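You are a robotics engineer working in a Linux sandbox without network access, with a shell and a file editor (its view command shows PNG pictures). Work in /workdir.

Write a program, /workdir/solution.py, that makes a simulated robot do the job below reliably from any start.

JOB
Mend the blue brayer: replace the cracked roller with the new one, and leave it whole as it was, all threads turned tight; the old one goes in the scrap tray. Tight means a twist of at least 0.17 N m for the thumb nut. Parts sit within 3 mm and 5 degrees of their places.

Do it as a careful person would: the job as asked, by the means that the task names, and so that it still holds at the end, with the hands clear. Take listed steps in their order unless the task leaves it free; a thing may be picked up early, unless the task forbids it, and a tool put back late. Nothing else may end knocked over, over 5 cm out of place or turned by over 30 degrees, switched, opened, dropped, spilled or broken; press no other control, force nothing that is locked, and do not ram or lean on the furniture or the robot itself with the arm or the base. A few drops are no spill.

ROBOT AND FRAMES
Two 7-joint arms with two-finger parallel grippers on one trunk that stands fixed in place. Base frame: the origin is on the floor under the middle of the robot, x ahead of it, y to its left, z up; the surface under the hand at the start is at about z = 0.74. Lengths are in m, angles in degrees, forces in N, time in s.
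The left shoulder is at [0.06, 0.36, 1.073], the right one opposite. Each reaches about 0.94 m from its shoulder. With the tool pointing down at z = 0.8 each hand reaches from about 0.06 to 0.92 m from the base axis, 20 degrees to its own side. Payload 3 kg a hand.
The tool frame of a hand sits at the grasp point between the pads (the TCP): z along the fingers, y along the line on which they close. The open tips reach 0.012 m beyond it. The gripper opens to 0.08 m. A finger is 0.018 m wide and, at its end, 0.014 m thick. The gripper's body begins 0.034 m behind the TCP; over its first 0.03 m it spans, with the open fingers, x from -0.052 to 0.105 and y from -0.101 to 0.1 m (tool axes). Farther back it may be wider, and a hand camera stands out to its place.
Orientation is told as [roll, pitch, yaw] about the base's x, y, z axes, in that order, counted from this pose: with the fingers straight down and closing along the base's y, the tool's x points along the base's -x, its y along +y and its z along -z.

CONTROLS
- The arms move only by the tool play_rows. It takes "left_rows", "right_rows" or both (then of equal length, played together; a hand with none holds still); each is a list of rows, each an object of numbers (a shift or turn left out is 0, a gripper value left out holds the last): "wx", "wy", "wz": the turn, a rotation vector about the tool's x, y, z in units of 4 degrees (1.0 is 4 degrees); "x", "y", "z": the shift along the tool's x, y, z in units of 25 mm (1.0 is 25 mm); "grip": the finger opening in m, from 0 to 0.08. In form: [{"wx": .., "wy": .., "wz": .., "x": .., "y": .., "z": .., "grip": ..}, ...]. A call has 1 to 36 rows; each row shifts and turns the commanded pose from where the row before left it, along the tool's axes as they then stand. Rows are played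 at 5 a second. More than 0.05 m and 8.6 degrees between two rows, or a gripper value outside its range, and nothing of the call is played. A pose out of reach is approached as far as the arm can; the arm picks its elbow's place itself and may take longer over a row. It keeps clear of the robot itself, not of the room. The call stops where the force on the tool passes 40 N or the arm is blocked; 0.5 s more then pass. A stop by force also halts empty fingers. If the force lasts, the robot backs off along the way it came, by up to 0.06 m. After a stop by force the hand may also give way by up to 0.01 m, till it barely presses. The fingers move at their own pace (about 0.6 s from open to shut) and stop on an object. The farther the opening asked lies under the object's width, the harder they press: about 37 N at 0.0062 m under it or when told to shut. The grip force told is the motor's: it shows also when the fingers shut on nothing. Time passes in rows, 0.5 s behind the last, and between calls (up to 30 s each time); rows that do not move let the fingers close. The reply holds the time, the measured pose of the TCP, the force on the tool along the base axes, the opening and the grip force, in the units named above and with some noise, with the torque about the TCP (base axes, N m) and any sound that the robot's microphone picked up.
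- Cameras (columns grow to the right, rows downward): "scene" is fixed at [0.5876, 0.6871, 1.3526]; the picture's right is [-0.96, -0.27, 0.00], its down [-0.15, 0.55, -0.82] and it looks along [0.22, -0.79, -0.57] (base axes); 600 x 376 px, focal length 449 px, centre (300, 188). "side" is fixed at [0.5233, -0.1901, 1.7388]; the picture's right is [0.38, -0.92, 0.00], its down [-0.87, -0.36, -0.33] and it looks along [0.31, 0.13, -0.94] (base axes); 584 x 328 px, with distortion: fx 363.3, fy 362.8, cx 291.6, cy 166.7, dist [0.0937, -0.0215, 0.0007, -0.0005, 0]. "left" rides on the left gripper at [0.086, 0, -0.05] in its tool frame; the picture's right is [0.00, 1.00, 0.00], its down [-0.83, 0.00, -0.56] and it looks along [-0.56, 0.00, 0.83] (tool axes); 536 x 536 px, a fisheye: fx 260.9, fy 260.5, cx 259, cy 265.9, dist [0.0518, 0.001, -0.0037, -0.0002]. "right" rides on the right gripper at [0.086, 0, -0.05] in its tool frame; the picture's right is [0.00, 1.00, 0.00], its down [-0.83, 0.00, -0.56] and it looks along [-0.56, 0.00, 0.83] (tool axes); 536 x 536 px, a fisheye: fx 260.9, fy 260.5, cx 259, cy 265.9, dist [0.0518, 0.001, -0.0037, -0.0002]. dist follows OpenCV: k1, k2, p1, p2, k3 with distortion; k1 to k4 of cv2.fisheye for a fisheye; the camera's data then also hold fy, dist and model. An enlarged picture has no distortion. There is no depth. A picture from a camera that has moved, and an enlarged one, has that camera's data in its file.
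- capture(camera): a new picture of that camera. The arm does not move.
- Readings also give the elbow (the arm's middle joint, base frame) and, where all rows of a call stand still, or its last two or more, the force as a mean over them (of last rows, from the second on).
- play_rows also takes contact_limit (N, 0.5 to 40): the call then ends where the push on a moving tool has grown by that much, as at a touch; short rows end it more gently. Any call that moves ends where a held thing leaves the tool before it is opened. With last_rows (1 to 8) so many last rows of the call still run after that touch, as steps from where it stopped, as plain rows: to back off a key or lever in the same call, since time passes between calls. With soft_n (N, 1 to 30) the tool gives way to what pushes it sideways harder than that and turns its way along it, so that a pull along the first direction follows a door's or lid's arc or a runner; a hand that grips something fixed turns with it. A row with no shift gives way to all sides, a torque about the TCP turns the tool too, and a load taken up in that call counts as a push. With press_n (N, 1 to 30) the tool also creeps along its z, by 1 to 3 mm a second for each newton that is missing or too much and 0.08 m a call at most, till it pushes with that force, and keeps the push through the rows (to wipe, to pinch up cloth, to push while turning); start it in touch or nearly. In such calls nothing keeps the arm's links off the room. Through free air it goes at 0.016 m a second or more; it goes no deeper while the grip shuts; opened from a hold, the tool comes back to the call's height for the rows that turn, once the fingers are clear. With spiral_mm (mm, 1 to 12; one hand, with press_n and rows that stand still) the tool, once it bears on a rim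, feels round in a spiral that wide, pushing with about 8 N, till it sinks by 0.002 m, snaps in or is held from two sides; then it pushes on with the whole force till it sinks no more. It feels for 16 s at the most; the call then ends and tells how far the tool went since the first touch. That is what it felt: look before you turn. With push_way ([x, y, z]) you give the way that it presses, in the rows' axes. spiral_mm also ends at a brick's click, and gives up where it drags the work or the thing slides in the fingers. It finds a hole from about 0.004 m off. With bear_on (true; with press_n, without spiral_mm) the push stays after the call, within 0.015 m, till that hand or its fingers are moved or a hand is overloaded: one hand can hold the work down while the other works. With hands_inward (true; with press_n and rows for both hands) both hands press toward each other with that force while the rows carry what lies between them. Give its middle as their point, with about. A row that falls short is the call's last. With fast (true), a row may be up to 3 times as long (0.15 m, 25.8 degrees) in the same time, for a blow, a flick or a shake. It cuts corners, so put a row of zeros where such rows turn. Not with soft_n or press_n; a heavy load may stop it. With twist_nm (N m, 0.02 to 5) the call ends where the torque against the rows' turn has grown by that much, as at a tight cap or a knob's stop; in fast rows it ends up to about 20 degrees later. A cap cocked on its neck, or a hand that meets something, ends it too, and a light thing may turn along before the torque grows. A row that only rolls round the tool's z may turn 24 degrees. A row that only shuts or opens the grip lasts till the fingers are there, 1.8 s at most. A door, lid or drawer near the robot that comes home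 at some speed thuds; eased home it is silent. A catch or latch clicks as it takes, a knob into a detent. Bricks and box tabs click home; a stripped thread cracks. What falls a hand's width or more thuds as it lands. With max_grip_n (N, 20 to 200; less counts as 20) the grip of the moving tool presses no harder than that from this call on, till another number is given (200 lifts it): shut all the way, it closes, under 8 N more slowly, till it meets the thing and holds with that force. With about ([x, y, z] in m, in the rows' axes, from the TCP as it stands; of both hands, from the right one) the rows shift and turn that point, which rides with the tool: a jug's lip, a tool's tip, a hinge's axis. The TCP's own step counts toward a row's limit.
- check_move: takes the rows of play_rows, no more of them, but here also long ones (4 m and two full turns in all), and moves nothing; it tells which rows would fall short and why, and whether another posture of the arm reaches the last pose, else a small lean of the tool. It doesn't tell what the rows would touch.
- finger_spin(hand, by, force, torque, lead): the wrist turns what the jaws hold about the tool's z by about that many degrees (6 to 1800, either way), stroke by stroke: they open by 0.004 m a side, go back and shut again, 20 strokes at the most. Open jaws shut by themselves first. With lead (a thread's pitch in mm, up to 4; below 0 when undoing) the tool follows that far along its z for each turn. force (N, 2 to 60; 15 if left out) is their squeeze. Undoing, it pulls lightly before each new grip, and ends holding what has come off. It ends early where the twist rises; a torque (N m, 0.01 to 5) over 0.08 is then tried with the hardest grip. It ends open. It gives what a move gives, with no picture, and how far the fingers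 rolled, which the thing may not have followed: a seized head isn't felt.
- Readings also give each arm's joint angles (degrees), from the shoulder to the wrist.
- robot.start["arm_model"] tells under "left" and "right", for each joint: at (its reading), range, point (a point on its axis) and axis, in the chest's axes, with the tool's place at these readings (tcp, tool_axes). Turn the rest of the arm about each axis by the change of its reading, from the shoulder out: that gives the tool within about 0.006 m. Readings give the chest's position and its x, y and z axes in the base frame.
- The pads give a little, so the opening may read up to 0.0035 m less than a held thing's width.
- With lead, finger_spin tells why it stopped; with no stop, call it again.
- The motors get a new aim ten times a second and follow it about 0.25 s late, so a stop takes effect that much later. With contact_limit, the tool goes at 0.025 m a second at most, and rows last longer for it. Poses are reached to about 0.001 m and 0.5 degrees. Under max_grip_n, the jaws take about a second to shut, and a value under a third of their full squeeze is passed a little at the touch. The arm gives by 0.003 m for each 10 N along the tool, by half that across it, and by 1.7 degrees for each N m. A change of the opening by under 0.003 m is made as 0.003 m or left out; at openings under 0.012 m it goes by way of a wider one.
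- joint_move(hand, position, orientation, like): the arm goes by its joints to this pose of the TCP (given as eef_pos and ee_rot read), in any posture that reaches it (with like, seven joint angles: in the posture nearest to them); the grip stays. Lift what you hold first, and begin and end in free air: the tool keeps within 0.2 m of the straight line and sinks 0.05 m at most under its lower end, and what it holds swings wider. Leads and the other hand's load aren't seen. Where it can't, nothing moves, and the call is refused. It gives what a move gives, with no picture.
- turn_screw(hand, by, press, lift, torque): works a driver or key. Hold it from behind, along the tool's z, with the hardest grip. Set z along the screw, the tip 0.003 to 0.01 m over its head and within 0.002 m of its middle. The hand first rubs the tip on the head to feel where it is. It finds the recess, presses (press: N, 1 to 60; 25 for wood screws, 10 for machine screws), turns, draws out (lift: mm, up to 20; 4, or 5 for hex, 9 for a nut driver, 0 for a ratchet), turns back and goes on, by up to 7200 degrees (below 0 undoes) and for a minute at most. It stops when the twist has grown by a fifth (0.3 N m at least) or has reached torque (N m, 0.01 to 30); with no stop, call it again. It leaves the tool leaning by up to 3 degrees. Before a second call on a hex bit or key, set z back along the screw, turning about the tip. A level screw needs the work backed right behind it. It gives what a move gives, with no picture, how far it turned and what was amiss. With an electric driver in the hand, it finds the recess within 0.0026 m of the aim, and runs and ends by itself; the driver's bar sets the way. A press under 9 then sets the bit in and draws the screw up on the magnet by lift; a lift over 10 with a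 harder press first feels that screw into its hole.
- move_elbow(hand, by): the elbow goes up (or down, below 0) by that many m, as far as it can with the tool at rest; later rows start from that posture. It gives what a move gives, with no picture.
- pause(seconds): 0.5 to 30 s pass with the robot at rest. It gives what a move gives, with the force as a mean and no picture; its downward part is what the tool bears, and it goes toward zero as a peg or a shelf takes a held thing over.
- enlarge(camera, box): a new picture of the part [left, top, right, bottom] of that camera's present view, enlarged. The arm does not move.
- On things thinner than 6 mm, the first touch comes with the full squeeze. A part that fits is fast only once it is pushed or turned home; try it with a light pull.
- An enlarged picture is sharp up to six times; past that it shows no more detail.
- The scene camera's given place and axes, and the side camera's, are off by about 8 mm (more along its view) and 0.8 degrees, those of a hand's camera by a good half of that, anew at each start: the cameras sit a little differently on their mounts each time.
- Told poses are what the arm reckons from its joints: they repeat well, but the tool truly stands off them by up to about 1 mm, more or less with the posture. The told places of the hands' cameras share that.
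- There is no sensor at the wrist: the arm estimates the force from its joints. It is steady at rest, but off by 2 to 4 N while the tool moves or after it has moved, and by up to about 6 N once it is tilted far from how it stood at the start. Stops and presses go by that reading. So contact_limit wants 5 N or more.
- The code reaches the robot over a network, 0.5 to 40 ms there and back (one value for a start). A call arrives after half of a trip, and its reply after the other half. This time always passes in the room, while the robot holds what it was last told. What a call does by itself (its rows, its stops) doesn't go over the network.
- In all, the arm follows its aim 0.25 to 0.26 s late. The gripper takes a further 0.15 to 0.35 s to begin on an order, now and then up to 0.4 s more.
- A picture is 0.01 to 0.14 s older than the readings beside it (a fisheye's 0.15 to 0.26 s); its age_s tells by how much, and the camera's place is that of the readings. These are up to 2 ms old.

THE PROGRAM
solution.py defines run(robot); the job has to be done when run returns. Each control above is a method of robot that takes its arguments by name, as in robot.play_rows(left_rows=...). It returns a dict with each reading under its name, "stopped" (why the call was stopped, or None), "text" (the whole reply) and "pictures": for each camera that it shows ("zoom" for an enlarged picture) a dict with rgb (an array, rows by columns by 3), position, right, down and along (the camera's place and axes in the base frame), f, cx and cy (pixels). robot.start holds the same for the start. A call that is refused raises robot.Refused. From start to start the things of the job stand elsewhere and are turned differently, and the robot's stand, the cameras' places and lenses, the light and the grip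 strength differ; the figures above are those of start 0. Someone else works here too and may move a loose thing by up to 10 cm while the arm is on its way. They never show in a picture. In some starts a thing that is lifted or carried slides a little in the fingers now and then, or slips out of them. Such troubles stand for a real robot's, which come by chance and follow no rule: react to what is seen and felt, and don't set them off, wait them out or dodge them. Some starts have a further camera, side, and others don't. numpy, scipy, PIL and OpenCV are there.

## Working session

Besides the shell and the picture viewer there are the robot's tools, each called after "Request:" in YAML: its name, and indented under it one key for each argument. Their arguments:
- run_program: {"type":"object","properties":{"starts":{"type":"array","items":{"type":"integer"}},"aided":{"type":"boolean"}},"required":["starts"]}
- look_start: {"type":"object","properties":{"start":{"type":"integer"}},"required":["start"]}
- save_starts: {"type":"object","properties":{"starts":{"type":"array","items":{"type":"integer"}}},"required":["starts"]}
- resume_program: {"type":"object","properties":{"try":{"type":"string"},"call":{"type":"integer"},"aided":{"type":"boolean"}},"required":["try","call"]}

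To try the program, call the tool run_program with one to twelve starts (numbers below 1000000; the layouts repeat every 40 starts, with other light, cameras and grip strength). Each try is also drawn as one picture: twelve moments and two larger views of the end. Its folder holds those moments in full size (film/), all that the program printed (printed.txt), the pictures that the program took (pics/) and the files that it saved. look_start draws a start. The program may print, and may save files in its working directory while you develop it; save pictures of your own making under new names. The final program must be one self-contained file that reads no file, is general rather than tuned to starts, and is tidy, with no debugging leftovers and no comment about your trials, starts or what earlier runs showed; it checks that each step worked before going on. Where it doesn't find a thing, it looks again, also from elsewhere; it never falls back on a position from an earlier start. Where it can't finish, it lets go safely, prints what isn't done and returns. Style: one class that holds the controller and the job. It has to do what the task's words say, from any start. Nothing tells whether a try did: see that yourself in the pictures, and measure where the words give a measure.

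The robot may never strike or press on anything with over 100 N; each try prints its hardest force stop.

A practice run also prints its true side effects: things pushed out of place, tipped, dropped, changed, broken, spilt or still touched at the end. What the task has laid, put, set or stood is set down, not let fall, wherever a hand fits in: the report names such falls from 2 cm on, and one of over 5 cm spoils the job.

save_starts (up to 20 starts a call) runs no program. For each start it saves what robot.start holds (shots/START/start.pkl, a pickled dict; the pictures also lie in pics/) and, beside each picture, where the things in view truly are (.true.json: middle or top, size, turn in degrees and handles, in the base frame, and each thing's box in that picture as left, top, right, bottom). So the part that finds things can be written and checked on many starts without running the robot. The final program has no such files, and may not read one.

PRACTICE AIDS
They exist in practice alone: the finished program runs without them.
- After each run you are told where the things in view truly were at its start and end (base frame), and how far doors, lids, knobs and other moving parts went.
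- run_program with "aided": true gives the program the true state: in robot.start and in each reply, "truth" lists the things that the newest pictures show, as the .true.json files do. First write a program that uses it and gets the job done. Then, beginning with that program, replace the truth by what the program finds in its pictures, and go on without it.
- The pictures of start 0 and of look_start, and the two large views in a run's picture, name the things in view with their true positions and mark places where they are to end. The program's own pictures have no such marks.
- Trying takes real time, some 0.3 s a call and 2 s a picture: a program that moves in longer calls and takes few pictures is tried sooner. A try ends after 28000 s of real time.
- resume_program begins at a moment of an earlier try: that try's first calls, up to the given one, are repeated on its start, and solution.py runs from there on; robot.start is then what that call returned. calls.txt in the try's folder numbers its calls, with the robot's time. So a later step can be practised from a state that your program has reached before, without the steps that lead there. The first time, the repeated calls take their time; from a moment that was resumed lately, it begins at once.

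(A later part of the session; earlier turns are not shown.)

```bash
cd /workdir/src; cat geo.py fit.py
```

```text
"""Mends the brayer: swaps its cracked roller for the new one and puts the old one in the scrap tray.

The left hand steadies the brayer by its handle while the right one works on it. Things are found in the hand
cameras' pictures by their colours and outlines, and are looked at again just before each grip and each fitting.
Places are 4 x 4 matrices in the base frame, in m; the sizes of parts are given in mm.
"""
import collections
import functools
import itertools
import math
import operator
from types import SimpleNamespace

import cv2
import numpy as np
from scipy.ndimage import maximum_filter, maximum_filter1d, minimum_filter, uniform_filter1d
from scipy.optimize import least_squares
from scipy.spatial.transform import Rotation

TABLE = 0.74
DOWN = np.diag([-1.0, 1.0, -1.0])       # tool axes when roll, pitch and yaw are all zero
CORNERS = np.array([(x, y, z) for x in (-1, 1) for y in (-1, 1) for z in (-1, 1)])


# ---------------------------------------------------------------- poses

def pose(position=(0, 0, 0), axes=np.eye(3)):
    out = np.eye(4)
    out[:3, :3], out[:3, 3] = axes, position
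    return out


def turn(axis, degrees):
    return pose(axes=Rotation.from_euler(axis, degrees, degrees=True).as_matrix())


def flat(x, y, yaw, z=TABLE):
    return pose((x, y, z)) @ turn("z", yaw)


def upright(position, yaw):
    """A tool pose with the fingers straight down."""
    return pose(position) @ turn("z", yaw) @ pose(axes=DOWN)


def inverse(a):
    return pose(-a[:3, :3].T @ a[:3, 3], a[:3, :3].T)


def raised(a, height):
    return pose((0, 0, height)) @ a


def backed(tool, length):
    return tool @ pose((0, 0, -length))


def carry(a, points):
    return np.asarray(points, float) @ a[:3, :3].T + a[:3, 3]


def nudge(a, step):
    """The pose shifted and turned along its own axes (three lengths, a rotation vector)."""
    return a @ pose(step[:3], Rotation.from_rotvec(step[3:]).as_matrix())


def offset(a, b):
    """The step that nudge needs to get from a to b."""
    d = inverse(a) @ b
    return np.r_[d[:3, 3], Rotation.from_matrix(d[:3, :3]).as_rotvec()]


def apart(a, b):
    """How far two poses differ, in m and in degrees."""
    step = offset(a, b)
    return np.linalg.norm(step[:3]), math.degrees(np.linalg.norm(step[3:]))


def yaw_of(a):
    return math.degrees(math.atan2(a[1, 0], a[0, 0]))


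def wrap(degrees):
    return (degrees + 180) % 360 - 180


# ---------------------------------------------------------------- shapes made of boxes and rods

def box(x0, x1, y0, y1, z0, z1, axis=None):
    lo, hi = np.minimum([x0, y0, z0], [x1, y1, z1]), np.maximum([x0, y0, z0], [x1, y1, z1])
    return SimpleNamespace(mid=(lo + hi) / 2000, half=(hi - lo) / 2000, axis=axis)


def rod(axis, start, end, radius, a=0.0, b=0.0):
    """A cylinder along the axis 0, 1 or 2; a and b are its other two coordinates."""
    spans = [(a - radius, a + radius), (b - radius, b + radius)]
    spans.insert(axis, (start, end))
    return box(*spans[0], *spans[1], *spans[2], axis=axis)


def pair(x0, x1, *rest):
    return [box(x0, x1, *rest), box(-x0, -x1, *rest)]


def shifted(solids, place):
    return [SimpleNamespace(mid=s.mid + place[:3, 3], half=s.half, axis=s.axis) for s in solids]


def distance(solids, points):
    """Signed distance from each point to the nearest solid."""
    best = np.full(points.shape[:-1], np.inf)
    for s in solids:
        rel = np.abs(points - s.mid)
        if s.axis is None:
            gaps = rel - s.half
        else:
            i, j = (s.axis + 1) % 3, (s.axis + 2) % 3
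            gaps = np.stack([rel[..., s.axis] - s.half[s.axis], np.hypot(rel[..., i], rel[..., j]) - s.half[i]], -1)
        best = np.minimum(best, np.linalg.norm(np.maximum(gaps, 0), axis=-1) + np.minimum(gaps.max(-1), 0))
    return best


def hidden(solids, points, eye):
    """Which points have a solid between them and the eye."""
    ray = eye - points
    ray = np.where(np.abs(ray) < 1e-9, 1e-9, ray)
    out = np.zeros(len(points), bool)
    for s in solids:
        rel = points - s.mid
        t0, t1 = (-s.half - rel) / ray, (s.half - rel) / ray
        enter, leave = np.minimum(t0, t1).max(1), np.maximum(t0, t1).min(1)
        if s.axis is not None:
            across = [(s.axis + 1) % 3, (s.axis + 2) % 3]
            p, d = rel[:, across], ray[:, across]
            a, b = (d * d).sum(1), (p * d).sum(1)
            disc = b * b - a * ((p * p).sum(1) - s.half[across[0]] ** 2)
            root = np.sqrt(np.maximum(disc, 0))
            enter, leave = np.maximum(enter, (-b - root) / a), np.minimum(leave, (-b + root) / a)
        out |= (leave > np.maximum(enter, 0)) & (enter < 1)
    return out


def rim(s, side, pitch):
    """Points round one end of a rod, with the two directions that lead out of it there."""
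    i, j = (s.axis + 1) % 3, (s.axis + 2) % 3
    angles = np.linspace(0, 2 * np.pi, max(12, int(2 * np.pi * s.half[i] / pitch)), endpoint=False)
    radial = np.outer(np.cos(angles), np.eye(3)[i]) + np.outer(np.sin(angles), np.eye(3)[j])
    axial = np.tile(side * np.eye(3)[s.axis], (len(angles), 1))
    return s.mid + radial * s.half[i] + axial * s.half[s.axis], radial, axial


def along(s, axis, pitch):
    count = max(1, round(2 * s.half[axis] / pitch))
    return s.mid + np.outer((np.arange(count) + 0.5) / count * 2 - 1, np.eye(3)[axis] * s.half[axis])


def shape(solids, holes=(), pitch=0.0025):
    """A rigid part: its solids, and points along its sharp outer edges and round its holes' mouths."""
    edges = []
    for s in solids:
        if s.axis is not None:
            edges += [rim(s, side, pitch) for side in (-1, 1)]
            continue
        for axis in range(3):
            line = along(s, axis, pitch)
            for a, b in ((-1, -1), (-1, 1), (1, -1), (1, 1)):
                n1, n2 = a * np.eye(3)[(axis + 1) % 3], b * np.eye(3)[(axis + 2) % 3]
                edges.append((line + (n1 + n2) * s.half, np.tile(n1, (len(line), 1)), np.tile(n2, (len(line), 1))))
    points, n1, n2 = (np.concatenate(c) for c in zip(*edges))
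    free = np.all([distance(solids, points + 3e-4 * n) > 0 for n in (n1 + n2, n1 - n2, n2 - n1)], axis=0)
    edges = [(points[free], n1[free], n2[free])] + [rim(s, side, pitch / 2) for s in holes for side in (-1, 1)]
    points, n1, n2 = (np.concatenate(c) for c in zip(*edges))
    bounds = box(*1000 * np.c_[points.min(0), points.max(0)].ravel())
    return SimpleNamespace(solids=solids, points=points, tangents=np.cross(n1, n2), outward=n1 + n2, pitch=pitch,
                           bounds=bounds, radius=np.linalg.norm(bounds.half))


def gap_between(a, at_a, b, at_b):
    """The least distance between two placed shapes; exact only where it is under 4 cm."""
    least = 0.04
    if math.dist(carry(at_a, a.bounds.mid), carry(at_b, b.bounds.mid)) > a.radius + b.radius + least:
        return least
    for one, other, relation in ((a, b, inverse(at_b) @ at_a), (b, a, inverse(at_a) @ at_b)):
        points = carry(relation, one.points)
        points = points[np.all(np.abs(points - other.bounds.mid) < other.bounds.half + least, axis=1)]
        if len(points):
            least = min(least, distance(other.solids, points).min())
    return least


def outline(part, eye):
    """The edge and silhouette points of a part that an eye (in the part's axes) can see, with tangents."""
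    groups = [(part.points, part.tangents, part.outward)]
    for s in part.solids:
        if s.axis is None:
            continue
        axial = np.eye(3)[s.axis]
        to_eye = (eye - s.mid) * (1 - axial)
        span, radius = np.linalg.norm(to_eye), s.half[(s.axis + 1) % 3]
        if span > 1.5 * radius:
            line = along(s, s.axis, part.pitch)
            for side in (-1, 1):
                n = (radius * to_eye + side * math.sqrt(span ** 2 - radius ** 2) * np.cross(axial, to_eye)) / span ** 2
                groups.append((line + radius * n, np.tile(axial, (len(line), 1)), np.tile(n, (len(line), 1))))
    points, tangents, outward = (np.concatenate(c) for c in zip(*groups))
    seen = ~hidden(part.solids, points + 1.5e-4 * outward, eye)
    return points[seen], tangents[seen]


# ---------------------------------------------------------------- pictures

def project(lens, points):
    """Pixels of points given in the camera's axes (right, down, along)."""
    x, y, z = points[..., 0], points[..., 1], points[..., 2]
    if lens.get("model") == "fisheye":
        r = np.hypot(x, y) + 1e-12
        angle = np.arctan2(r, z)
        scale = angle * np.polyval([*lens["dist"][::-1], 1], angle ** 2) / r
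    else:
        scale = 1 / np.maximum(z, 1e-4)
    return np.stack([lens["cx"] + lens["f"] * x * scale, lens["cy"] + lens.get("fy", lens["f"]) * y * scale], -1)


def sample(image, pixels):
    grid = pixels.reshape(-1, pixels.shape[-2], 2).astype(np.float32)
    out = cv2.remap(image, grid, None, cv2.INTER_LINEAR, borderMode=cv2.BORDER_REPLICATE)
    return out.reshape(*pixels.shape[:-1], *image.shape[2:])
from geo import *

DRAWS = np.random.default_rng(0).normal(size=(4000, 6)) * np.linspace(0, 1, 4000)[:, None] ** 0.2


def edge_image(rgb):
    """Brightness and two colour differences, lightly smoothed."""
    mix = np.float32([[0.33, 0.34, 0.33], [1, -1, 0], [0.5, 0.5, -1]])
    return cv2.GaussianBlur(cv2.transform((rgb.astype(np.float32) / 255) ** 0.7, mix), (0, 0), 0.8)


def in_picture(view, points):
    """Which points of the room this view shows, behind none of its screens."""
    local = carry(inverse(view.camera), points)
    pixels = project(view.lens, local)
    seen = np.all((pixels > 4) & (pixels < np.array(view.rgb.shape[1::-1]) - 5), axis=1)
    seen &= local[:, 2] > 0.52 * np.linalg.norm(local, axis=1)
    for solids, at in view.screens:
        seen[seen] = ~hidden(solids, carry(inverse(at), points[seen]), (inverse(at) @ view.camera)[:3, 3])
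    return seen


def in_sight(view, part, place):
    """The part's outline points that this view shows, with their tangents, in the part's axes."""
    points, tangents = outline(part, (inverse(place) @ view.camera)[:3, 3])
    seen = in_picture(view, carry(place, points))
    return points[seen], tangents[seen]


def trace(view, points, tangents, pivot, local):
    """Pixels and normals of an outline, pixels per metre, and its motion along the normals as the pivot is nudged."""
    def pixels_of(step, where):
        return project(view.lens, carry(inverse(view.camera) @ nudge(pivot, step) @ local, where))

    pixels = pixels_of(np.zeros(6), points)
    way = pixels_of(np.zeros(6), points + 1e-4 * tangents) - pixels
    normal = way[:, ::-1] * [1, -1] / (np.linalg.norm(way, axis=1, keepdims=True) + 1e-12)
    slope = np.stack([((pixels_of(step, points) - pixels) * normal).sum(1) for step in 1e-5 * np.eye(6)], 1) / 1e-5
    scale = view.lens["f"] / np.linalg.norm(carry(pivot @ local, points) - view.camera[:3, 3], axis=1)
    return pixels, normal, scale, slope


def edges_across(view, pixels, normal, reach):
    """For each point, the offsets and strengths of the picture's edges along its normal."""
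    steps = np.arange(-reach - 2, reach + 3)
    line = pixels[:, None] + steps[:, None] * normal[:, None]
    side = normal[:, None, ::-1] * [1.5, -1.5]
    before, middle, after = (sample(view.image, line + k * side) for k in (-1, 0, 1))
    profile = (before + middle + after) / 3
    across = np.linalg.norm(profile[:, 2:] - profile[:, :-2], axis=-1) / 2
    lengthwise = np.linalg.norm(after - before, axis=-1)[:, 2:-2] / 3
    a, b, c = across[:, :-2], across[:, 1:-1], across[:, 2:]
    peak = (b > a) & (b >= c) & (b > 2 * lengthwise)
    offsets = steps[2:-2] + np.where(peak, (a - c) / np.where(peak, 2 * (a - 2 * b + c), 1), 0)
    return offsets, peak * b ** 2 / (b ** 2 + 0.015 ** 2)


def hunt(views, part, pivot, local, slack, width):
    """A few distinct nudges within the slack that lay most of the outline on edges."""
    steps, total, count = DRAWS * slack, np.zeros(len(DRAWS)), 1
    for view in views:
        points, tangents = in_sight(view, part, pivot @ local)
        every = 1 + len(points) // 300
        if len(points) >= 8:
            pixels, normal, scale, slope = trace(view, points[::every], tangents[::every], pivot, local)
            moves = np.clip(np.round(np.einsum("dk,nk->dn", steps, slope)), -150, 150).astype(int)
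            reach = np.abs(moves).max() + 1
            strength = edges_across(view, pixels, normal, reach)[1]
            near = max(1, round(0.7 * width * np.median(scale)))
            strength = uniform_filter1d(maximum_filter1d(strength, 2 * near + 1, axis=1), 2 * near + 1, axis=1)
            total += every * strength[np.arange(len(pixels)), moves + reach].sum(1)
            count += len(points)
    merit, best = total / count - 0.004 * (DRAWS ** 2).sum(1), []
    for _ in range(3):
        best.append(steps[merit.argmax()])
        merit[np.linalg.norm((steps - best[-1]) * [1, 1, 1, 0.03, 0.03, 0.03], axis=1) < 2.5 * width] = -1
    return best


def polish(views, part, pivot, local, slack, width, step):
    """Draws the outline onto the nearest edges; gives the nudge and the share of the outline that lies on edges."""
    prior = 1 / slack ** 2
    for stage, spread in enumerate(np.geomspace(width, 0.00025, 9)):
        if stage % 5 == 0:
            shown = [(view, *in_sight(view, part, nudge(pivot, step) @ local)) for view in views]
        matrix, vector, support = np.diag(prior), -prior * step, [np.zeros(10)]
        for view, points, tangents in shown:
            if len(points) >= 8:
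                pixels, normal, scale, slope = trace(view, points, tangents, nudge(pivot, step), local)
                sigma = np.maximum(spread * scale, 0.7)[:, None]
                offsets, strength = edges_across(view, pixels, normal, int(min(2.5 * sigma.max(), 40)) + 1)
                pull = strength * np.exp(-0.5 * (offsets / sigma) ** 2)
                total = pull.sum(1)
                weight = total / (total + 0.3) / (3 * sigma[:, 0]) ** 2
                matrix = matrix + slope.T @ (slope * weight[:, None])
                vector = vector + slope.T @ ((pull * offsets).sum(1) / (total + 1e-9) * weight)
                support.append((strength * (np.abs(offsets) < 2.2 * sigma)).max(1))
        step = step + np.linalg.solve(matrix, vector)
    return step, float(np.concatenate(support).mean())


def fit(views, part, place, slack, pivot=None):
    """The place at which the part's outline best meets the pictures' edges, and the share of it that does.

    slack holds the likely errors of the given place along and about the pivot's axes, in mm and degrees.
    """
    pivot = place if pivot is None else pivot
    local = inverse(pivot) @ place
    slack = np.r_[np.array(slack[:3]) / 1000, np.radians(slack[3:])] + 1e-6
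    width = np.clip(0.3 * slack[:3].max(), 0.0006, 0.002)
    starts = [np.zeros(6)] + hunt(views, part, pivot, local, slack, width)
    results = [polish(views, part, pivot, local, slack, width, step) for step in starts]
    step, share = max(results, key=lambda r: r[1] - 0.002 * ((r[0] / slack) ** 2).sum())
    return nudge(pivot, step) @ local, share


def agree(seen, part, place, known):
    """The one place on the table, and the correction of the camera, that bring several sightings of a part to agree.

    seen holds each sighting's views and the place that they gave; known is the correction made before.
    """
    sights = []
    for views, own in seen:
        for view in views:
            points = in_sight(view, part, own)[0][::10]
            if len(points):
                sights.append((view.camera, points, carry(inverse(view.camera) @ own, points), len(views)))

    def unpack(x):
        return place @ flat(x[0] / 1000, x[1] / 1000, x[2], 0), nudge(np.eye(4), x[3:] / 1000)

    def misses(x):
        at, correction = unpack(x)
        out = [offset(np.eye(4), known @ correction) / (0.005, 0.005, 0.005, 0.01, 0.01, 0.01)]
        for camera, points, theirs, shared in sights:
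            ours = carry(inverse(camera @ correction) @ at, points)
            miss = ours * (np.linalg.norm(theirs, axis=1) / np.linalg.norm(ours, axis=1))[:, None] - theirs
            out.append(miss.ravel() / 0.0003 * math.sqrt(8 / len(points) / shared))
        return np.concatenate(out)

    return unpack(least_squares(misses, np.zeros(9)).x)
```

```bash
cd /workdir/src; cat find.py parts.py plan.py
```

```text
from fit import *

CELL = 0.003
GROUND = np.stack(np.meshgrid(np.arange(0.3, 1.26, CELL), np.arange(-0.72, 0.72, CELL), indexing="ij"), -1)
GROUND = np.dstack([GROUND, np.full(GROUND.shape[:2], TABLE)])


def plan_view(view):
    """The picture laid on the table: its brightness and blueness against the table's, and its edges' directions."""
    pixels = project(view.lens, carry(inverse(view.camera), GROUND))
    fine = sample(view.image, cv2.resize(pixels, None, fx=2, fy=2))
    gx, gy = (cv2.Sobel(fine, cv2.CV_32F, *order, scale=1 / 8) for order in ((0, 1), (1, 0)))
    edges = np.dstack([(gy * gy - gx * gx).sum(-1), -2 * (gx * gy).sum(-1)])
    power = np.linalg.norm(edges, axis=-1)
    edges /= (np.maximum(power, 2 * cv2.GaussianBlur(power, (0, 0), 2.5)) + 0.01 ** 2)[..., None]
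    edges = cv2.resize(cv2.GaussianBlur(edges, (0, 0), 1), None, fx=0.5, fy=0.5)
    seen = in_picture(view, GROUND.reshape(-1, 3)).reshape(GROUND.shape[:2])
    colour = np.log(sample(cv2.GaussianBlur(view.rgb.astype(np.float32), (0, 0), 1.5), pixels) + 8)
    span = np.linalg.norm(GROUND - view.camera[:3, 3] - 0.2 * view.camera[:3, 2], axis=-1)[seen]
    nearby = colour[seen][span < np.percentile(span, 25)]
    colour -= np.median(nearby[nearby.sum(1) > np.percentile(nearby.sum(1), 40)], axis=0)
    return SimpleNamespace(camera=view.camera, seen=seen, edges=edges[..., 0] + 1j * edges[..., 1],
                           light=colour.mean(-1), blue=colour[..., 2] - colour[..., 0])


def search(plan, clear, item, where, yaws):
    """The likeliest places of a thing that lies on the table, best first, each with its score.

    Only the clear cells of the plan view count, and the thing's origin has to be in one of the cells marked in where.
    """
    eye, patches = plan.camera[:3, 3], item.patches
    edges, tint = plan.edges * clear, np.clip(plan.blue / item.tint, -1, 1) * clear
    if len(patches):
        where = where & maximum_filter(tint > 0.6, 21)
    tile = max(8, int(0.26 * (eye[2] - TABLE) / CELL))
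    cells, stride = np.argwhere(where), [where.shape[1], 1]
    turned = [(yaw, turn("z", yaw) @ item.rest) for yaw in yaws]

    @functools.lru_cache(maxsize=None)
    def marks(way):
        points, tangents = outline(item.part, np.array(way) * 0.1)
        low = np.flatnonzero(carry(item.rest, points)[:, 2] < 0.06)
        low = low[::1 + len(low) // 200]
        return len(low), np.r_[points[low], points[low] + 1e-3 * tangents[low], patches[:, :3]]

    found = []
    for key in np.unique(cells // tile, axis=0):
        mine = cells[np.all(cells // tile == key, axis=1)]
        centre = np.round(mine.mean(0)).astype(int)
        origin = GROUND[tuple(centre)]
        for yaw, lying in turned:
            way = (eye - origin) @ lying[:3, :3]
            count, points = marks(tuple(np.round(4 * way / np.linalg.norm(way))))
            points = carry(lying, points) + origin
            scale = (eye[2] - TABLE) / (eye[2] - points[:, 2])
            shadow = eye[:2] + (points[:, :2] - eye[:2]) * scale[:, None]
            runs = (shadow[count:2 * count] - shadow[:count]) @ [1, 1j]
            weights = np.conj(runs ** 2) / (np.abs(runs) + 1e-9) / np.abs(runs).sum()
            shifts = np.round((mine - centre) * scale.mean()).astype(int)
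            at = np.round((shadow - GROUND[0, 0, :2]) / CELL).astype(int) @ stride + (shifts @ stride)[:, None]
            score = (2 * np.einsum("sn,n", edges.take(at[:, :count], mode="clip"), weights).real
                     + np.einsum("sn,n", tint.take(at[:, 2 * count:], mode="clip"), patches[:, 3]))
            found.append((score.max(), *(origin[:2] + shifts[score.argmax()] * CELL / scale.mean()), yaw))
    kept = []
    for score, x, y, yaw in sorted(found, reverse=True):
        if len(kept) < 5 and all(math.hypot(x - k[1], y - k[2]) > 0.015 or abs(wrap(yaw - k[3])) > 20 for k in kept):
            kept.append((score, x, y, yaw))
    return [(score, flat(x, y, yaw) @ item.rest) for score, x, y, yaw in kept]
from geo import *

# ---------------------------------------------------------------- the hand and the things on the table

HAND_SOLIDS = [box(-21, 21, -102, 102, -110, -33), box(-53, -29, -18, 18, -83, -45), rod(2, -270, -110, 47)]
HAND = shape(HAND_SOLIDS + [box(76, 113, -18, 18, -87, -48), box(21, 76, -18, 18, -100, -70)], pitch=0.008)


@functools.lru_cache(maxsize=None)
def jaws(millimetres):
    """The two fingers at this opening."""
    half, solids = millimetres / 2, []
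    for side in (-1, 1):
        solids += [box(-10, 10, side * half, side * (half + 15), -12, 12.5),
                   box(-11, 11, side * (half + 4), side * (half + 28), -34, -10)]
    return shape(solids, pitch=0.005)


# The brayer's axes: the origin on the table midway between the studs, x along the roller, y along the handle.
FRAME = [box(-65, 65, -12.6, 12.6, 22, 36), *pair(53.3, 65, -37.4, -12.6, 17, 36),
         *pair(53.3, 65, -46.3, -37.4, 17, 27), *pair(53.3, 65, -57.5, -46.3, 17, 36),
         *pair(53.5, 64.7, -56.5, -45, 0, 17), *pair(53.5, 64.7, 0.3, 11, 0, 22),
         rod(2, 36, 51.8, 3, -50), rod(2, 36, 51.8, 3, 50), rod(1, 12.6, 30.7, 8, 0, 27.4)]
HANDLE = [rod(1, 30.7, 142, 13.7, 0, 27.4)]
ROLLER = shape([rod(0, -49.5, 49.5, 21.9), rod(0, -51, 51, 20.5), rod(0, -64, 64, 3.4)])
KEEPER = shape([box(-64.8, 64.8, -12.7, 12.4, 0, 5.1), *pair(53.3, 64.8, -56.7, -12.7, 0, 5.1),
                box(-12.9, 12.9, -10.4, 2.6, 5.1, 19.7)], [rod(2, 0, 5.1, 3.4, -50), rod(2, 0, 5.1, 3.4, 50)])
NUT = shape([rod(2, 6.5, 15, 12.75), rod(2, 15, 16, 11.7), rod(2, 0, 6.5, 8.4)], [rod(2, 0, 16, 3.3)], 0.0012)
CRADLE = shape([box(-65, 65, -63, 63, 0, 6), *pair(53.3, 65, -63, 63, 6, 27), *pair(53.3, 65, -63, -44.5, 27, 36),
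                *pair(53.3, 65, -35.5, 35.5, 27, 36), *pair(53.3, 65, 44.5, 63, 27, 36)])
TRAY = shape([box(-88, 88, -58, 58, 0, 4), *pair(87, 90, -57, 57, 0, 30), box(-87, 87, 57, 60, 0, 30),
              box(-87, 87, -60, -57, 0, 30)], pitch=0.004)
BOARD = shape([box(0, 2, -210, 210, 0, 297)], pitch=0.005)

ROLLER_RADIUS = 0.0219
HOLD = pose((0, 0.122, 0.026)) @ turn("x", -20) @ upright((0, 0, 0), -90)     # the left tool on the handle
NUT_LEVEL = 0.022           # height of the right tool over a nut's seat while it turns the nut
STROKE = 120                # degrees that a nut is turned between two grips
FREE_RISE = 0.006           # a nut that has left its thread rests this high over its seat
STROKES_TO_FREE = 19
LYING = (4, 4, 0, 0, 0, 3)  # how far off, in mm and degrees, a first find of something flat on the table may be


def grip(point, yaw, lean, depth):
    """A tool pose in a part's axes that stops short of the point by depth, leaning about its closing line."""
    return backed(upright(point, yaw) @ turn("y", lean), depth)


def patch(weight, solid):
    """Points on a flat box and just round it, weighted so that they sum up how its colour stands out."""
    wide = solid.half > 0
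    inner = np.stack(np.meshgrid(*[np.linspace(-h, h, 7) if h else [0.0] for h in solid.half]), -1).reshape(-1, 3)
    border = inner[np.any(np.abs(inner[:, wide]) > 0.99 * solid.half[wide], axis=1)]
    outer = border / np.maximum(solid.half, 1e-9) * (solid.half + 0.012)
    weights = np.r_[np.full(len(inner), weight / len(inner)), np.full(len(outer), -weight / len(outer))]
    return np.c_[solid.mid + np.r_[0.85 * inner, outer], weights]


def thing(name, part, bulk=None, tint=1.0, patches=(), period=360, rest=np.eye(4), spins=(np.eye(4),),
          skews=(0,), slack=LYING, **more):
    """Something on the table.

    part is the outline that pictures show, bulk what is to be kept clear of, tint how much bluer than the table its
    patches are. It lies in the pose rest, looks alike after period degrees, and is as good after any of its spins.
    """
    return SimpleNamespace(name=name, part=part, bulk=shape(bulk or part.solids, pitch=0.006), tint=tint, period=period,
                           patches=np.concatenate([np.zeros((0, 4)), *(patch(*p) for p in patches)]), rest=rest,
                           spins=spins, skews=skews, slack=slack, place=None, mounted=False, room=0.0015, **more)


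def roller(name, tint):
    """The first grips are those that also suit the brayer, where the hand leans away from the bar."""
    return thing(name, ROLLER, tint=tint, patches=[(1, box(-51, 51, -22, 22, 0, 0))], period=180,
                 rest=pose((0, 0, ROLLER_RADIUS)), slack=(4, 4, 4, 0, 3, 3), width=0.043, opening=0.056,
                 skews=(-15, 15, -30, 30),
                 spins=[turn("x", roll) @ turn("z", yaw) for roll in (0, -10, 10, -18, 18, -27, 27) for yaw in (0, 180)],
                 grips=[grip((x, 0, 0), 0, lean, 0.006) for lean in (0, -15, 15, -24, 30, 40) for x in (0, -0.02, 0.02, -0.036, 0.036)],
                 seat=pose((0, -0.042, 0.031)), seat_spin=turn("x", 25), seat_grips=3, hovers=(0.034, 0.013), sunk=0.0025)


def lug_grips(height):
    return [grip((0, -0.004, height + 0.0125), yaw, lean, 0.008) for lean in (0, -18, 18, 35) for yaw in (90, 270)]


WHOLE_GRIPS = lug_grips(0.036)      # on the brayer: by the keeper's lug while that is fast, else by the handle's root
OPENED_GRIPS = [grip((0, 0.045, 0.0274), yaw, lean, 0.003) for lean in (0, -18, 18) for yaw in (90, 270)]
CAGES = [grip((0, 0, 0), 0, lean, depth) for depth in (0.017, 0.022, 0.026) for lean in (0, -22, 25)]    # over a roller's top


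def keeper():
    return thing("keeper plate", KEEPER, tint=0.18, width=0.0253, opening=0.036, grips=lug_grips(0),
                 patches=[(0.6, box(-65, 65, -12, 12, 5, 5)), *((0.2, arm) for arm in pair(54, 64, -56, -26, 5, 5))],
                 seat=pose((0, 0, 0.036)), seat_spin=np.eye(4), seat_grips=1, hovers=(0.026, 0.0185), sunk=0.0025)


def nut(name, x, first_yaw):
    """first_yaw is where a stroke begins, in the brayer's axes, so that the right hand stays clear of the left."""
    return thing(name, NUT, tint=-0.3, patches=[(1, box(-9, 9, -9, 9, 12, 12))], period=1, width=0.024, opening=0.036,
                 slack=(4, 4, 0, 0, 0, 0),
                 spins=[turn("z", yaw) for yaw in range(0, 360, 30)], first_yaw=first_yaw,
                 grips=[grip((0, 0, 0.011), 0, lean, depth) for lean, depth in ((0, 0.0105), (-15, 0.008), (30, 0.008))],
                 seat=pose((x, 0, 0.041)), seat_spin=turn("z", 90), seat_grips=1, hovers=(0.02, 0.013), sunk=0.008)


def brayer():
    """Its height seems uncertain till the cameras are calibrated on it."""
    return thing("brayer", shape(FRAME), slack=(4, 4, 5, 0, 0, 3), tint=0.18, width=0.026, opening=0.036,
                 patches=[(0.5, box(-65, 65, -64, 6, 36, 36)), (-0.3, box(-11, 11, 50, 140, 27, 27)),
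                          *((-0.15, top) for top in pair(40, 60, -10, 10, 52, 52))])


def fixtures():
    return (thing("instruction board", BOARD, [box(-3, 40, -225, 225, -10, 305)], 0.15,
                  [(1, box(0, 0, -210, 210, 0, 40))], rest=turn("y", 27), slack=(4, 15, 3, 1, 0.5, 2)),
            thing("scrap tray", TRAY, tint=-0.25, patches=[(1, box(-90, 90, -60, 60, 15, 15))], period=180),
            thing("roller cradle", CRADLE, period=180))
from parts import *

# ---------------------------------------------------------------- the arms

SIDE = {"left": 1, "right": -1}
OTHER = {"left": "right", "right": "left"}
SHOULDER = {hand: np.array([0.06, 0.36 * side, 1.073]) for hand, side in SIDE.items()}
REST = {hand: upright((0.45, 0.42 * side, 1.0), 0) for hand, side in SIDE.items()}
LOOKOUTS = {hand: [upright((x, y * side, z), yaw * side) for x, y, z, yaw in (
    (0.70, 0.20, 1.0, 0), (0.66, 0.40, 0.98, 15), (0.72, 0.03, 0.99, -20), (0.58, 0.25, 0.95, 0), (0.72, 0.28, 0.93, -70))]
    for hand, side in SIDE.items()}
OUTLOOKS = {hand: [upright((0.6, y * side, 1.03), -15 * side) @ turn("y", -30) for y in (0.14, 0.3)]
            for hand, side in SIDE.items()}          # the hand leans back, so that its camera shows the whole board
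HOVER = 0.045               # the hand takes its last look this far from a grip
TRIES = 6

# A way to handle a part: grip is the tool's pose in the part's axes, tool its pose in the room.
Way = collections.namedtuple("Way", "hand grip cost tool opening", defaults=(None, None))
by_cost = operator.attrgetter("cost")


def middle_yaw(hand, point):
    """The yaw at which the wrist is midway between its stops."""
    way = point - SHOULDER[hand]
    return math.degrees(math.atan2(way[1], way[0])) - 45 * SIDE[hand]


def lean_and_yaw(hand, tool):
    """The tool's lean as a rotation vector, and its yaw counted within the wrist's range."""
    up = -tool[:3, 2]
    sine = math.hypot(up[0], up[1])
    lean = np.array([-up[1], up[0], 0]) * math.atan2(sine, up[2]) / max(sine, 1e-9)
    yaw, middle = math.degrees(math.atan2(-tool[1, 0] - tool[0, 1], tool[1, 1] - tool[0, 0])), middle_yaw(hand, tool[:3, 3])
    return lean, middle + wrap(yaw - middle)


def stretch(hand, tool):
    """How far the wrist is from the shoulder."""
    inward = SHOULDER[hand] - backed(tool, 0.207)[:3, 3]
    across = inward - (inward @ tool[:3, 2]) * tool[:3, 2]
    return np.linalg.norm(inward - 0.088 * across / np.linalg.norm(across))


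def reaches(hand, tool, spare=0.0):
    return stretch(hand, tool) < 0.697 - spare and abs(lean_and_yaw(hand, tool)[1] - middle_yaw(hand, tool[:3, 3])) < 145


def awkwardness(hand, tool):
    lean, yaw = lean_and_yaw(hand, tool)
    return (0.6 * np.linalg.norm(lean) + abs(yaw - middle_yaw(hand, tool[:3, 3]) - 45 * SIDE[hand]) / 1500
            + 10 * max(stretch(hand, tool) - 0.675, 0))


def plain_ways(hands, grips):
    return [Way(hand, g, 5 * abs(g[0, 3])) for hand in hands for g in grips]


def seat_ways(part):
    """The ways in which the right hand can fit a part."""
    return plain_ways(["right"], part.grips[:part.seat_grips])


def line(hand, a, b, step):
    """Tool poses from a, not included, straight to b, no two farther apart than one row may take."""
    (lean0, yaw0), (lean1, yaw1) = lean_and_yaw(hand, a), lean_and_yaw(hand, b)
    swing = abs(yaw1 - yaw0) + math.degrees(np.linalg.norm(lean1 - lean0))
    count = max(1, math.ceil(max(apart(a, b)[0] / step, swing / 8) - 1e-6))
    return [pose(a[:3, 3] + t * (b[:3, 3] - a[:3, 3]), Rotation.from_rotvec(lean0 + t * (lean1 - lean0)).as_matrix())
            @ upright((0, 0, 0), yaw0 + t * (yaw1 - yaw0)) for t in np.arange(1, count + 1) / count]


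def row(a, b):
    step = offset(a, b)
    return dict(zip(("x", "y", "z", "wx", "wy", "wz"), np.r_[step[:3] / 0.025, np.degrees(step[3:]) / 4].tolist()))


def rolls(degrees, step=24):
    """Rows that add so many degrees to the yaw of an upright tool."""
    count = math.ceil(abs(degrees) / step)
    return [{"wz": -degrees / count / 4} for _ in range(count)]


def hand_bodies(tool, opening):
    return [(HAND, tool), (jaws(round(1000 * opening)), tool)]


def lowest(bodies):
    """Height of the lowest point of these placed shapes over the table."""
    return min((body.points @ at[2, :3]).min() + at[2, 3] for body, at in bodies) - TABLE


def least_gap(bodies, others):
    return min((gap_between(*body, *other) for body in bodies for other in others), default=0.04)
```

```bash
cd /workdir/src; cat debug.py mock.py vw.py allmock.sh t11.py
```

```text
from main import *
import pickle,base64,time,traceback,sys
np.set_printoptions(suppress=True,precision=1,linewidth=220)
UPTO=None; RESUME=None; SAVE=True; LOG=None
def show(p): return '-' if p is None else '%s%s'%(np.round(p[:3,3]*1000,1),np.round(Rotation.from_matrix(p[:3,:3]).as_euler('xyz',degrees=True),1))
_fit=fit; FITS=[]
def fit(views,part,place,slack,pivot=None):
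    out=_fit(views,part,place,slack,pivot); FITS.append((place,slack,pivot,*out)); return out
class Logged(Mender):
    n=0; depth=0; k=0
    def say(s,*a): print('%4d %6.1f'%(s.n,s.readings['time_s'])+' '*s.depth,*a,file=LOG,flush=True)
    def call(s,control,**a):
        rep=super().call(control,**a); s.n+=1
        extra=[l for l in rep['text'].split('\n') if l.strip() and 'joints allow' not in l and l.split(':')[0].split('_')[0] not in('left','right','time','chest position','chest axes','left joints','right joints')]
        if control=='play_rows' and (rep['stopped'] or extra):
            s.say('!',{k:v for k,v in a.items() if 'rows' not in k},rep['stopped'],[e[:200] for e in extra],'F',rep['right_contact_force'],rep['left_contact_force'],'T',rep['right_ft_torque'])
        return rep
    def truth(s,item):
        name={'brayer':'brayer frame','instruction board':'leaflet'}.get(item.name,item.name.replace('near ','').replace('far ',''))
        T=[t for t in s.readings.get('truth',[]) if t['name']==name and 'centre' in t]
        if not T or item.place is None: return ''
        c={'brayer frame':(0,.042,.026),'keeper plate':(0,-.022,.010),'thumb nut':(0,0,.008),'scrap tray':(0,0,.015),'roller cradle':(0,0,.018)}.get(name,(0,0,0))
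        p=carry(item.place,c) if name!='leaflet' else carry(item.place@turn('y',-27),(.0965,0,.13))
        t=min(T,key=lambda t:np.linalg.norm(p-t['centre']))
        return 'err%s yaw %.1f/%s tilt %s'%(np.round((p-t['centre'])*1000,1),yaw_of(item.place),t['yaw'],t['tilt'])
    def keep(s,views,item,tag,extra=None):
        if not SAVE or not views: return
        s.k+=1; name='v%03d_%d_%s_%s'%(s.k,s.n,item.name.replace(' ',''),tag)
        pickle.dump(dict(views=[dict(lens={k:v for k,v in v.lens.items() if k!='rgb'},jpg=cv2.imencode('.jpg',v.rgb,[1,96])[1],camera=v.camera,screens=v.screens,fingers=v.fingers) for v in views],
            part=item.part,name=item.name,fits=list(FITS),place=item.place,truth=s.readings.get('truth'),extra=extra),open(name+'.pkl','wb'))
    def match(s,views,item,slack,pivot=None):
        before=item.place; FITS.clear(); ok=super().match(views,item,slack,pivot)
        st=offset(before,item.place)
        s.say('match',item.name,len(views),ok,'share',[round(f[-1],2) for f in FITS],'step',np.r_[st[:3]*1000,np.degrees(st[3:])],s.truth(item)); s.keep(views,item,'match'); return ok
    def spot(s,hand,view,plan,item):
        FITS.clear(); t=time.process_time(); ok=super().spot(hand,view,plan,item)
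        s.say('spot',hand,item.name,ok,show(item.place),s.truth(item),'cpu %.1f'%(time.process_time()-t),[round(f[-1],2) for f in FITS]); s.keep([view],item,'spot',s.table); return ok
    def calibrate(s,hand):
        FITS.clear(); ok=super().calibrate(hand); s.say('calib',hand,ok,show(s.correction[hand]),[round(f[-1],2) for f in FITS],s.truth(s.brayer),s.table); return ok
    def steer(s,hand,goal):
        n=s.n; super().steer(hand,goal); st=offset(goal,s.tool(hand))
        if np.linalg.norm(st[:3])>.0006: s.say('steer miss',s.n-n,np.r_[st[:3]*1000,np.degrees(st[3:])])
    def state(s):
        return dict(n=s.n,places=[i.place for i in s.things],mounted=[i.mounted for i in s.things],extra=[{k:v for k,v in vars(i).items() if k in('tight_rise',)} for i in s.things],
            lens={h:{**l,'rgb':np.zeros((l['rgb'].shape[0],1,0))} for h,l in s.lens.items()},readings={k:v for k,v in s.readings.items() if k not in('pictures','arm_model','truth')},
            **{k:getattr(s,k) for k in('eye','correction','table','steadied','home','bench')})
    def restore(s,d):
        for i,m,e in zip(s.things,d['mounted'],d['extra']): i.mounted=m; vars(i).update(e)
        s.brayer.place=d['places'][s.things.index(s.brayer) if 0 else 2]; s.mount(s.old,s.old.mounted)
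        for i,p in zip(s.things,d['places']): i.place=p
        for k in('n','lens','eye','correction','table','steadied','home','bench'): setattr(s,k,d[k])
        s.readings={**d['readings'],**s.readings}
    def run(s):
        steps=[s.look_round,s.steady_brayer]
        for p in s.nuts: steps.append(lambda p=p:(s.unscrew(p),s.set_aside(p,seat_ways(p))))
        steps+=[lambda:(s.set_aside(s.keeper,seat_ways(s.keeper)),s.release_brayer()),s.scrap_old_roller,s.steady_brayer]
        for p in (s.new,s.keeper,*s.nuts): steps.append(lambda p=p:s.bring(p,None))
        steps+=[s.release_brayer,s.put_brayer_back]
        first=0
        if RESUME: first,d=pickle.loads(base64.b64decode(RESUME)); s.restore(d)
        try:
            for i in range(first,UPTO or len(steps)):
                pickle.dump((i,s.state()),open('state%02d.pkl'%i,'wb')); s.say('=========== STEP',i,'cpu %.0f'%time.process_time()); steps[i]()
            pickle.dump((i+1,s.state()),open('state%02d.pkl'%(i+1),'wb')); s.say('ALL DONE'); print('done')
        except Exception: s.say('FAILED'); traceback.print_exc(file=LOG); print('FAILED step',i,'call',s.n,traceback.format_exc().strip().split('\n')[-1])
        s.depth=0
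        if not UPTO: s.withdraw()
def brief(a):
    if isinstance(a,np.ndarray) and a.shape==(4,4): return show(a)
    if isinstance(a,Way): return 'Way(%s,%s)'%(a.hand,show(a.tool) if a.tool is not None else '')
    if isinstance(a,(list,tuple)): return '[%s]'%','.join(map(brief,a[:2]))
    if isinstance(a,(float,np.floating)): return '%.4f'%a
    return getattr(a,'name',None) or ('' if isinstance(a,(dict,SimpleNamespace)) else str(a))
def traced(name,enter):
    def f(s,*a,**k):
        if enter: s.say(name,*map(brief,a))
        s.depth+=1
        try: out=getattr(Mender,name)(s,*a,**k)
        finally: s.depth-=1
        if not enter: s.say(name,*map(brief,a[:2]),'->',brief(out),'gaps',s.gap('left'),s.gap('right'),'F',s.readings['right_contact_force'])
        elif out is not None: s.say(name,'->',brief(out))
        return out
    setattr(Logged,name,f)
for name in 'take lay set_aside bring insert unscrew screw_down find retrieve roll_clear'.split(): traced(name,True)
for name in 'choose_bench ease close_on seated nut_rise lift_off turn_down'.split(): traced(name,False)
def run(robot):
    global LOG
    LOG=open('log.txt','w'); Logged(robot).run(); LOG.close()
import sys,time,traceback,pickle
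from main import *
import data
from dbg import show
class Refused(Exception): pass
class Fake:
    Refused=Refused
    def __init__(s,st):
        s.T={h:pose(st[h+'_eef_pos'],DOWN) for h in SIDE}; s.g={h:.08 for h in SIDE}; s.t=0; s.calls=0; s.m=None; s.worst={}
        s.start=s.read()
    def read(s,stopped=None):
        d={'stopped':stopped,'time_s':s.t}
        for h in SIDE:
            d[h+'_eef_pos']=s.T[h][:3,3].tolist(); d[h+'_ee_rot']=Rotation.from_matrix(s.T[h][:3,:3]@DOWN).as_euler('xyz',degrees=True).tolist(); d[h+'_finger_gap']=s.g[h]
            d[h+'_contact_force']=[0,0,0]; d[h+'_ft_torque']=[0,0,0]
        return d
    def pause(s,seconds): s.t+=seconds; s.calls+=1; return s.read()
    def play_rows(s,left_rows=None,right_rows=None,**o):
        s.calls+=1; stopped=None; m=s.m
        if left_rows and right_rows: assert len(left_rows)==len(right_rows)
        s.t+=.5+.2*len(left_rows or right_rows)
        for h,rows in (('left',left_rows),('right',right_rows)):
            if rows is not None: assert 1<=len(rows)<=36
            for r in rows or []:
                st=np.array([r.get(k,0) for k in ('x','y','z','wx','wy','wz')])*([.025]*3+[math.radians(4)]*3)
                only=not np.any(st[:5])
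                assert np.linalg.norm(st[:3])<=.05 and math.degrees(np.linalg.norm(st[3:]))<=(24.001 if only else 8.6),r
                s.T[h]=nudge(s.T[h],st)
                if not reaches(h,s.T[h],-.008) and np.any(st): s.worst['reach '+m.stage+h]=np.round(s.T[h][:3,3],3)
                if 'grip' in r:
                    s.t+=.6
                    if r['grip']==0:
                        cands=[(np.linalg.norm(s.T[h][:3,3]-carry(m.truth(i),p)),w,i) for i,p,w in [(m.brayer,HOLD[:3,3],.0273),(m.brayer,(0,-.004,.055),.0253),(m.brayer,(0,.045,.027),.0273)]+[(i,(0,0,0) if i.part is ROLLER else (0,0,.02),i.width) for i in m.parts]]
                        d,w,i=min(cands,key=lambda c:c[0]-(.01 if c[1]>.02 and c[1]<.028 else 0)); s.g[h]=w if d<.05 else 0; s.on=i
                    else: s.g[h]=r['grip']
                if h=='right' and only and st[5] and s.g[h]==.024 and s.on in m.nuts:
                    k=s.on.name; m.rise[k]=min(m.rise[k]-math.degrees(st[5])/360e3,.0063)
                    if m.rise[k]<0: m.rise[k]=0; stopped='twist'; break
            if 'spiral_mm' in o and h=='right': s.T[h]=raised(s.T[h],m.seat_of(m.load)[2,3]+(.006 if m.load.part is NUT else 0)-m.load.place[2,3])
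        return s.read(stopped)
class Mock(Mender):
    def __init__(s,robot,T):
        super().__init__(robot); robot.m=s; s.stage=''; s.events=[]
        s.T={'brayer':T['brayer'],'new roller':T['new'],'scrap tray':T['tray'],'roller cradle':T.get('cradle'),'instruction board':T['board']@turn('y',27) if 'board' in T else None}
        s.rise={n.name:0 for n in s.nuts}; s.table={'front':T['tray'][0,3]-.19,'right':T['tray'][1,3]-.80}
    def truth(s,i):
        if i is s.load: return i.place
        if i.mounted: return s.T['brayer']@i.seat
        return s.T.get(i.name)
    def mount(s,p,m):
        super().mount(p,m)
        if not m: s.T[p.name]=p.place
    def back_out(s,hand,opening):
        if s.load: s.T[s.load.name]=flat(*s.load.place[:2,3],yaw_of(s.load.place),s.load.place[2,3]+.0015 if s.load.part is ROLLER else TABLE); s.events.append('%s:%s(%.2f,%.2f,%d)'%(hand[0],s.load.name[:3],*s.load.place[:2,3],yaw_of(s.load.place))) if s.stage!='close_brayer' or np.linalg.norm(s.load.place[:2,3]-s.brayer.place[:2,3])>.05 else 0
        super().back_out(hand,opening)
    def roll_clear(s,item): s.events.append('ROLL'); s.rolling=True; super().roll_clear(item); s.rolling=False
    def confirm(s,hand,item):
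        if getattr(s,'rolling',0): s.T[item.name]=item.place
        return super().confirm(hand,item)
    def look(s,hand,points): s.call('pause',seconds=.5); return []
    def match(s,views,item,slack,pivot=None):
        if item is not s.load: item.place=s.truth(item)
        return True
    def survey(s,items,hands=None,lookouts=LOOKOUTS):
        s.travel((hands or s.free_hands())[0],lookouts[(hands or s.free_hands())[0]][0])
        for i in items: i.place=s.truth(i)
    def calibrate(s,hand):
        s.lens[hand]=1; super().calibrate(hand); return True
    def nut_rise(s,part): s.play("right", s.regrip(part, 90)[:-1]); return s.rise[part.name]
    def screw_down(s,part): s.T[part.name]=part.place; return super().screw_down(part)
    def lift_off(s,part):
        super().lift_off(part); s.load=part; s.ease('right',raised(s.tool('right'),.008)); return True
for n in ('look_round','open_brayer','scrap_old_roller','close_brayer','put_brayer_back'):
    def w(s,n=n): s.stage=n; t=time.process_time(); getattr(Mender,n)(s); s.cpu=getattr(s,'cpu',[])+[round(time.process_time()-t,1)]
    setattr(Mock,n,w)
def layouts():
    try: return pickle.load(open('layouts.pkl','rb'))
    except OSError:
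        L={n:T for n,V,T in data.scenes('start')}; pickle.dump(L,open('layouts.pkl','wb')); return L
if __name__=='__main__':
    L=layouts()
    for n in map(int,sys.argv[1:]):
        T=L[n]
        if not {'brayer','new','tray'}<=set(T): print(n,'incomplete',list(T)); continue
        st=pickle.load(open(f'/workdir/shots/{n}/start.pkl','rb'))
        r=Fake(st); m=Mock(r,T); print('==',n,'B(%.2f,%.2f,%d)'%(*T['brayer'][:2,3],yaw_of(T['brayer'])),'N(%.2f,%.2f,%d)'%(*T['new'][:2,3],yaw_of(T['new'])),'front %.2f'%m.table['front'],end=' ')
        try: m.run()
        except Exception: traceback.print_exc()
        print('   ',' '.join(m.events),'| t %.0f calls %d cpu'%(r.t,r.calls),m.cpu,r.worst,flush=True)
"""vw.py out.png cols size files... : overlays of saved views"""
import sys,glob,pickle
from dbg import *
def views_of(f):
    d=pickle.load(open(f,'rb')); out=[]
    for v in d['views']:
        rgb=cv2.imdecode(v['jpg'],1); out.append(SimpleNamespace(lens={**v['lens'],'rgb':rgb},rgb=rgb,image=edge_image(rgb),camera=v['camera'],screens=v['screens'],fingers=v['fingers']))
    return d,out
if __name__=='__main__':
    ims=[]
    for f in sys.argv[4:]:
        d,V=views_of(f)
        for v in V:
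            im=overlay(v,[(d['part'],d['place'])] if d['place'] is not None else [],k=2 if int(sys.argv[3])>450 else 1)
            cv2.putText(im,f.split('start')[-1][:-4]+' %.2f'%max([x[-1] for x in d['fits']]+[0]),(5,20*im.shape[0]//500),0,im.shape[0]/900,(255,0,255),1+im.shape[0]//800); ims.append(im)
    sheet(sys.argv[1],ims,int(sys.argv[2]),int(sys.argv[3]))
export OMP_NUM_THREADS=1 OPENBLAS_NUM_THREADS=1; cd /workdir/src
(timeout 570 python3 mock.py $(seq 0 19) > m0.txt 2>&1 &  timeout 570 python3 mock.py $(seq 20 39) > m1.txt 2>&1; wait); cat m0.txt m1.txt | sed 's/The brayer is mended.*/OK/; s/Not done.*//; s/0\.\([0-9][0-9]\)/\1/g; s/ calls [0-9]*//; s/ {}//; s/ front//' | awk '/^==/{printf "%s", $0; next}{print}' | tr -s ' ' > m.txt
from mock import *
L=layouts()
def mk(n):
    st=pickle.load(open(f'/workdir/shots/{n}/start.pkl','rb')); r=Fake(st); m=Mock(r,L[n]); m.look_round(); return m
if __name__=='__main__':
  m=mk(6); b=m.brayer.place
  print([(h,reaches(h,t,.008)) for h,t,_ in m.work_poses(b)])
  for it in m.things:
    if it.place is not None and it is not m.brayer: print(it.name,show(it.place),[round(1000*least_gap([w],[(it.bulk,it.place)])) for w in m.work_space(b)])
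  m=mk(0)
  for it in m.things:
    if it.place is not None: print(it.name,show(it.place))
  it=m.new
  for g in it.grips:
    for sp in it.spins:
        t=it.place@sp@g
        if reaches('right',t): print(show(g),show(sp),reaches('right',backed(t,HOVER)),round(1000*gap_between(HAND,t,it.bulk,it.place)),round(1000*lowest(hand_bodies(t,it.opening))),round(1000*m.hand_room('right',t,it.opening,it)))
```

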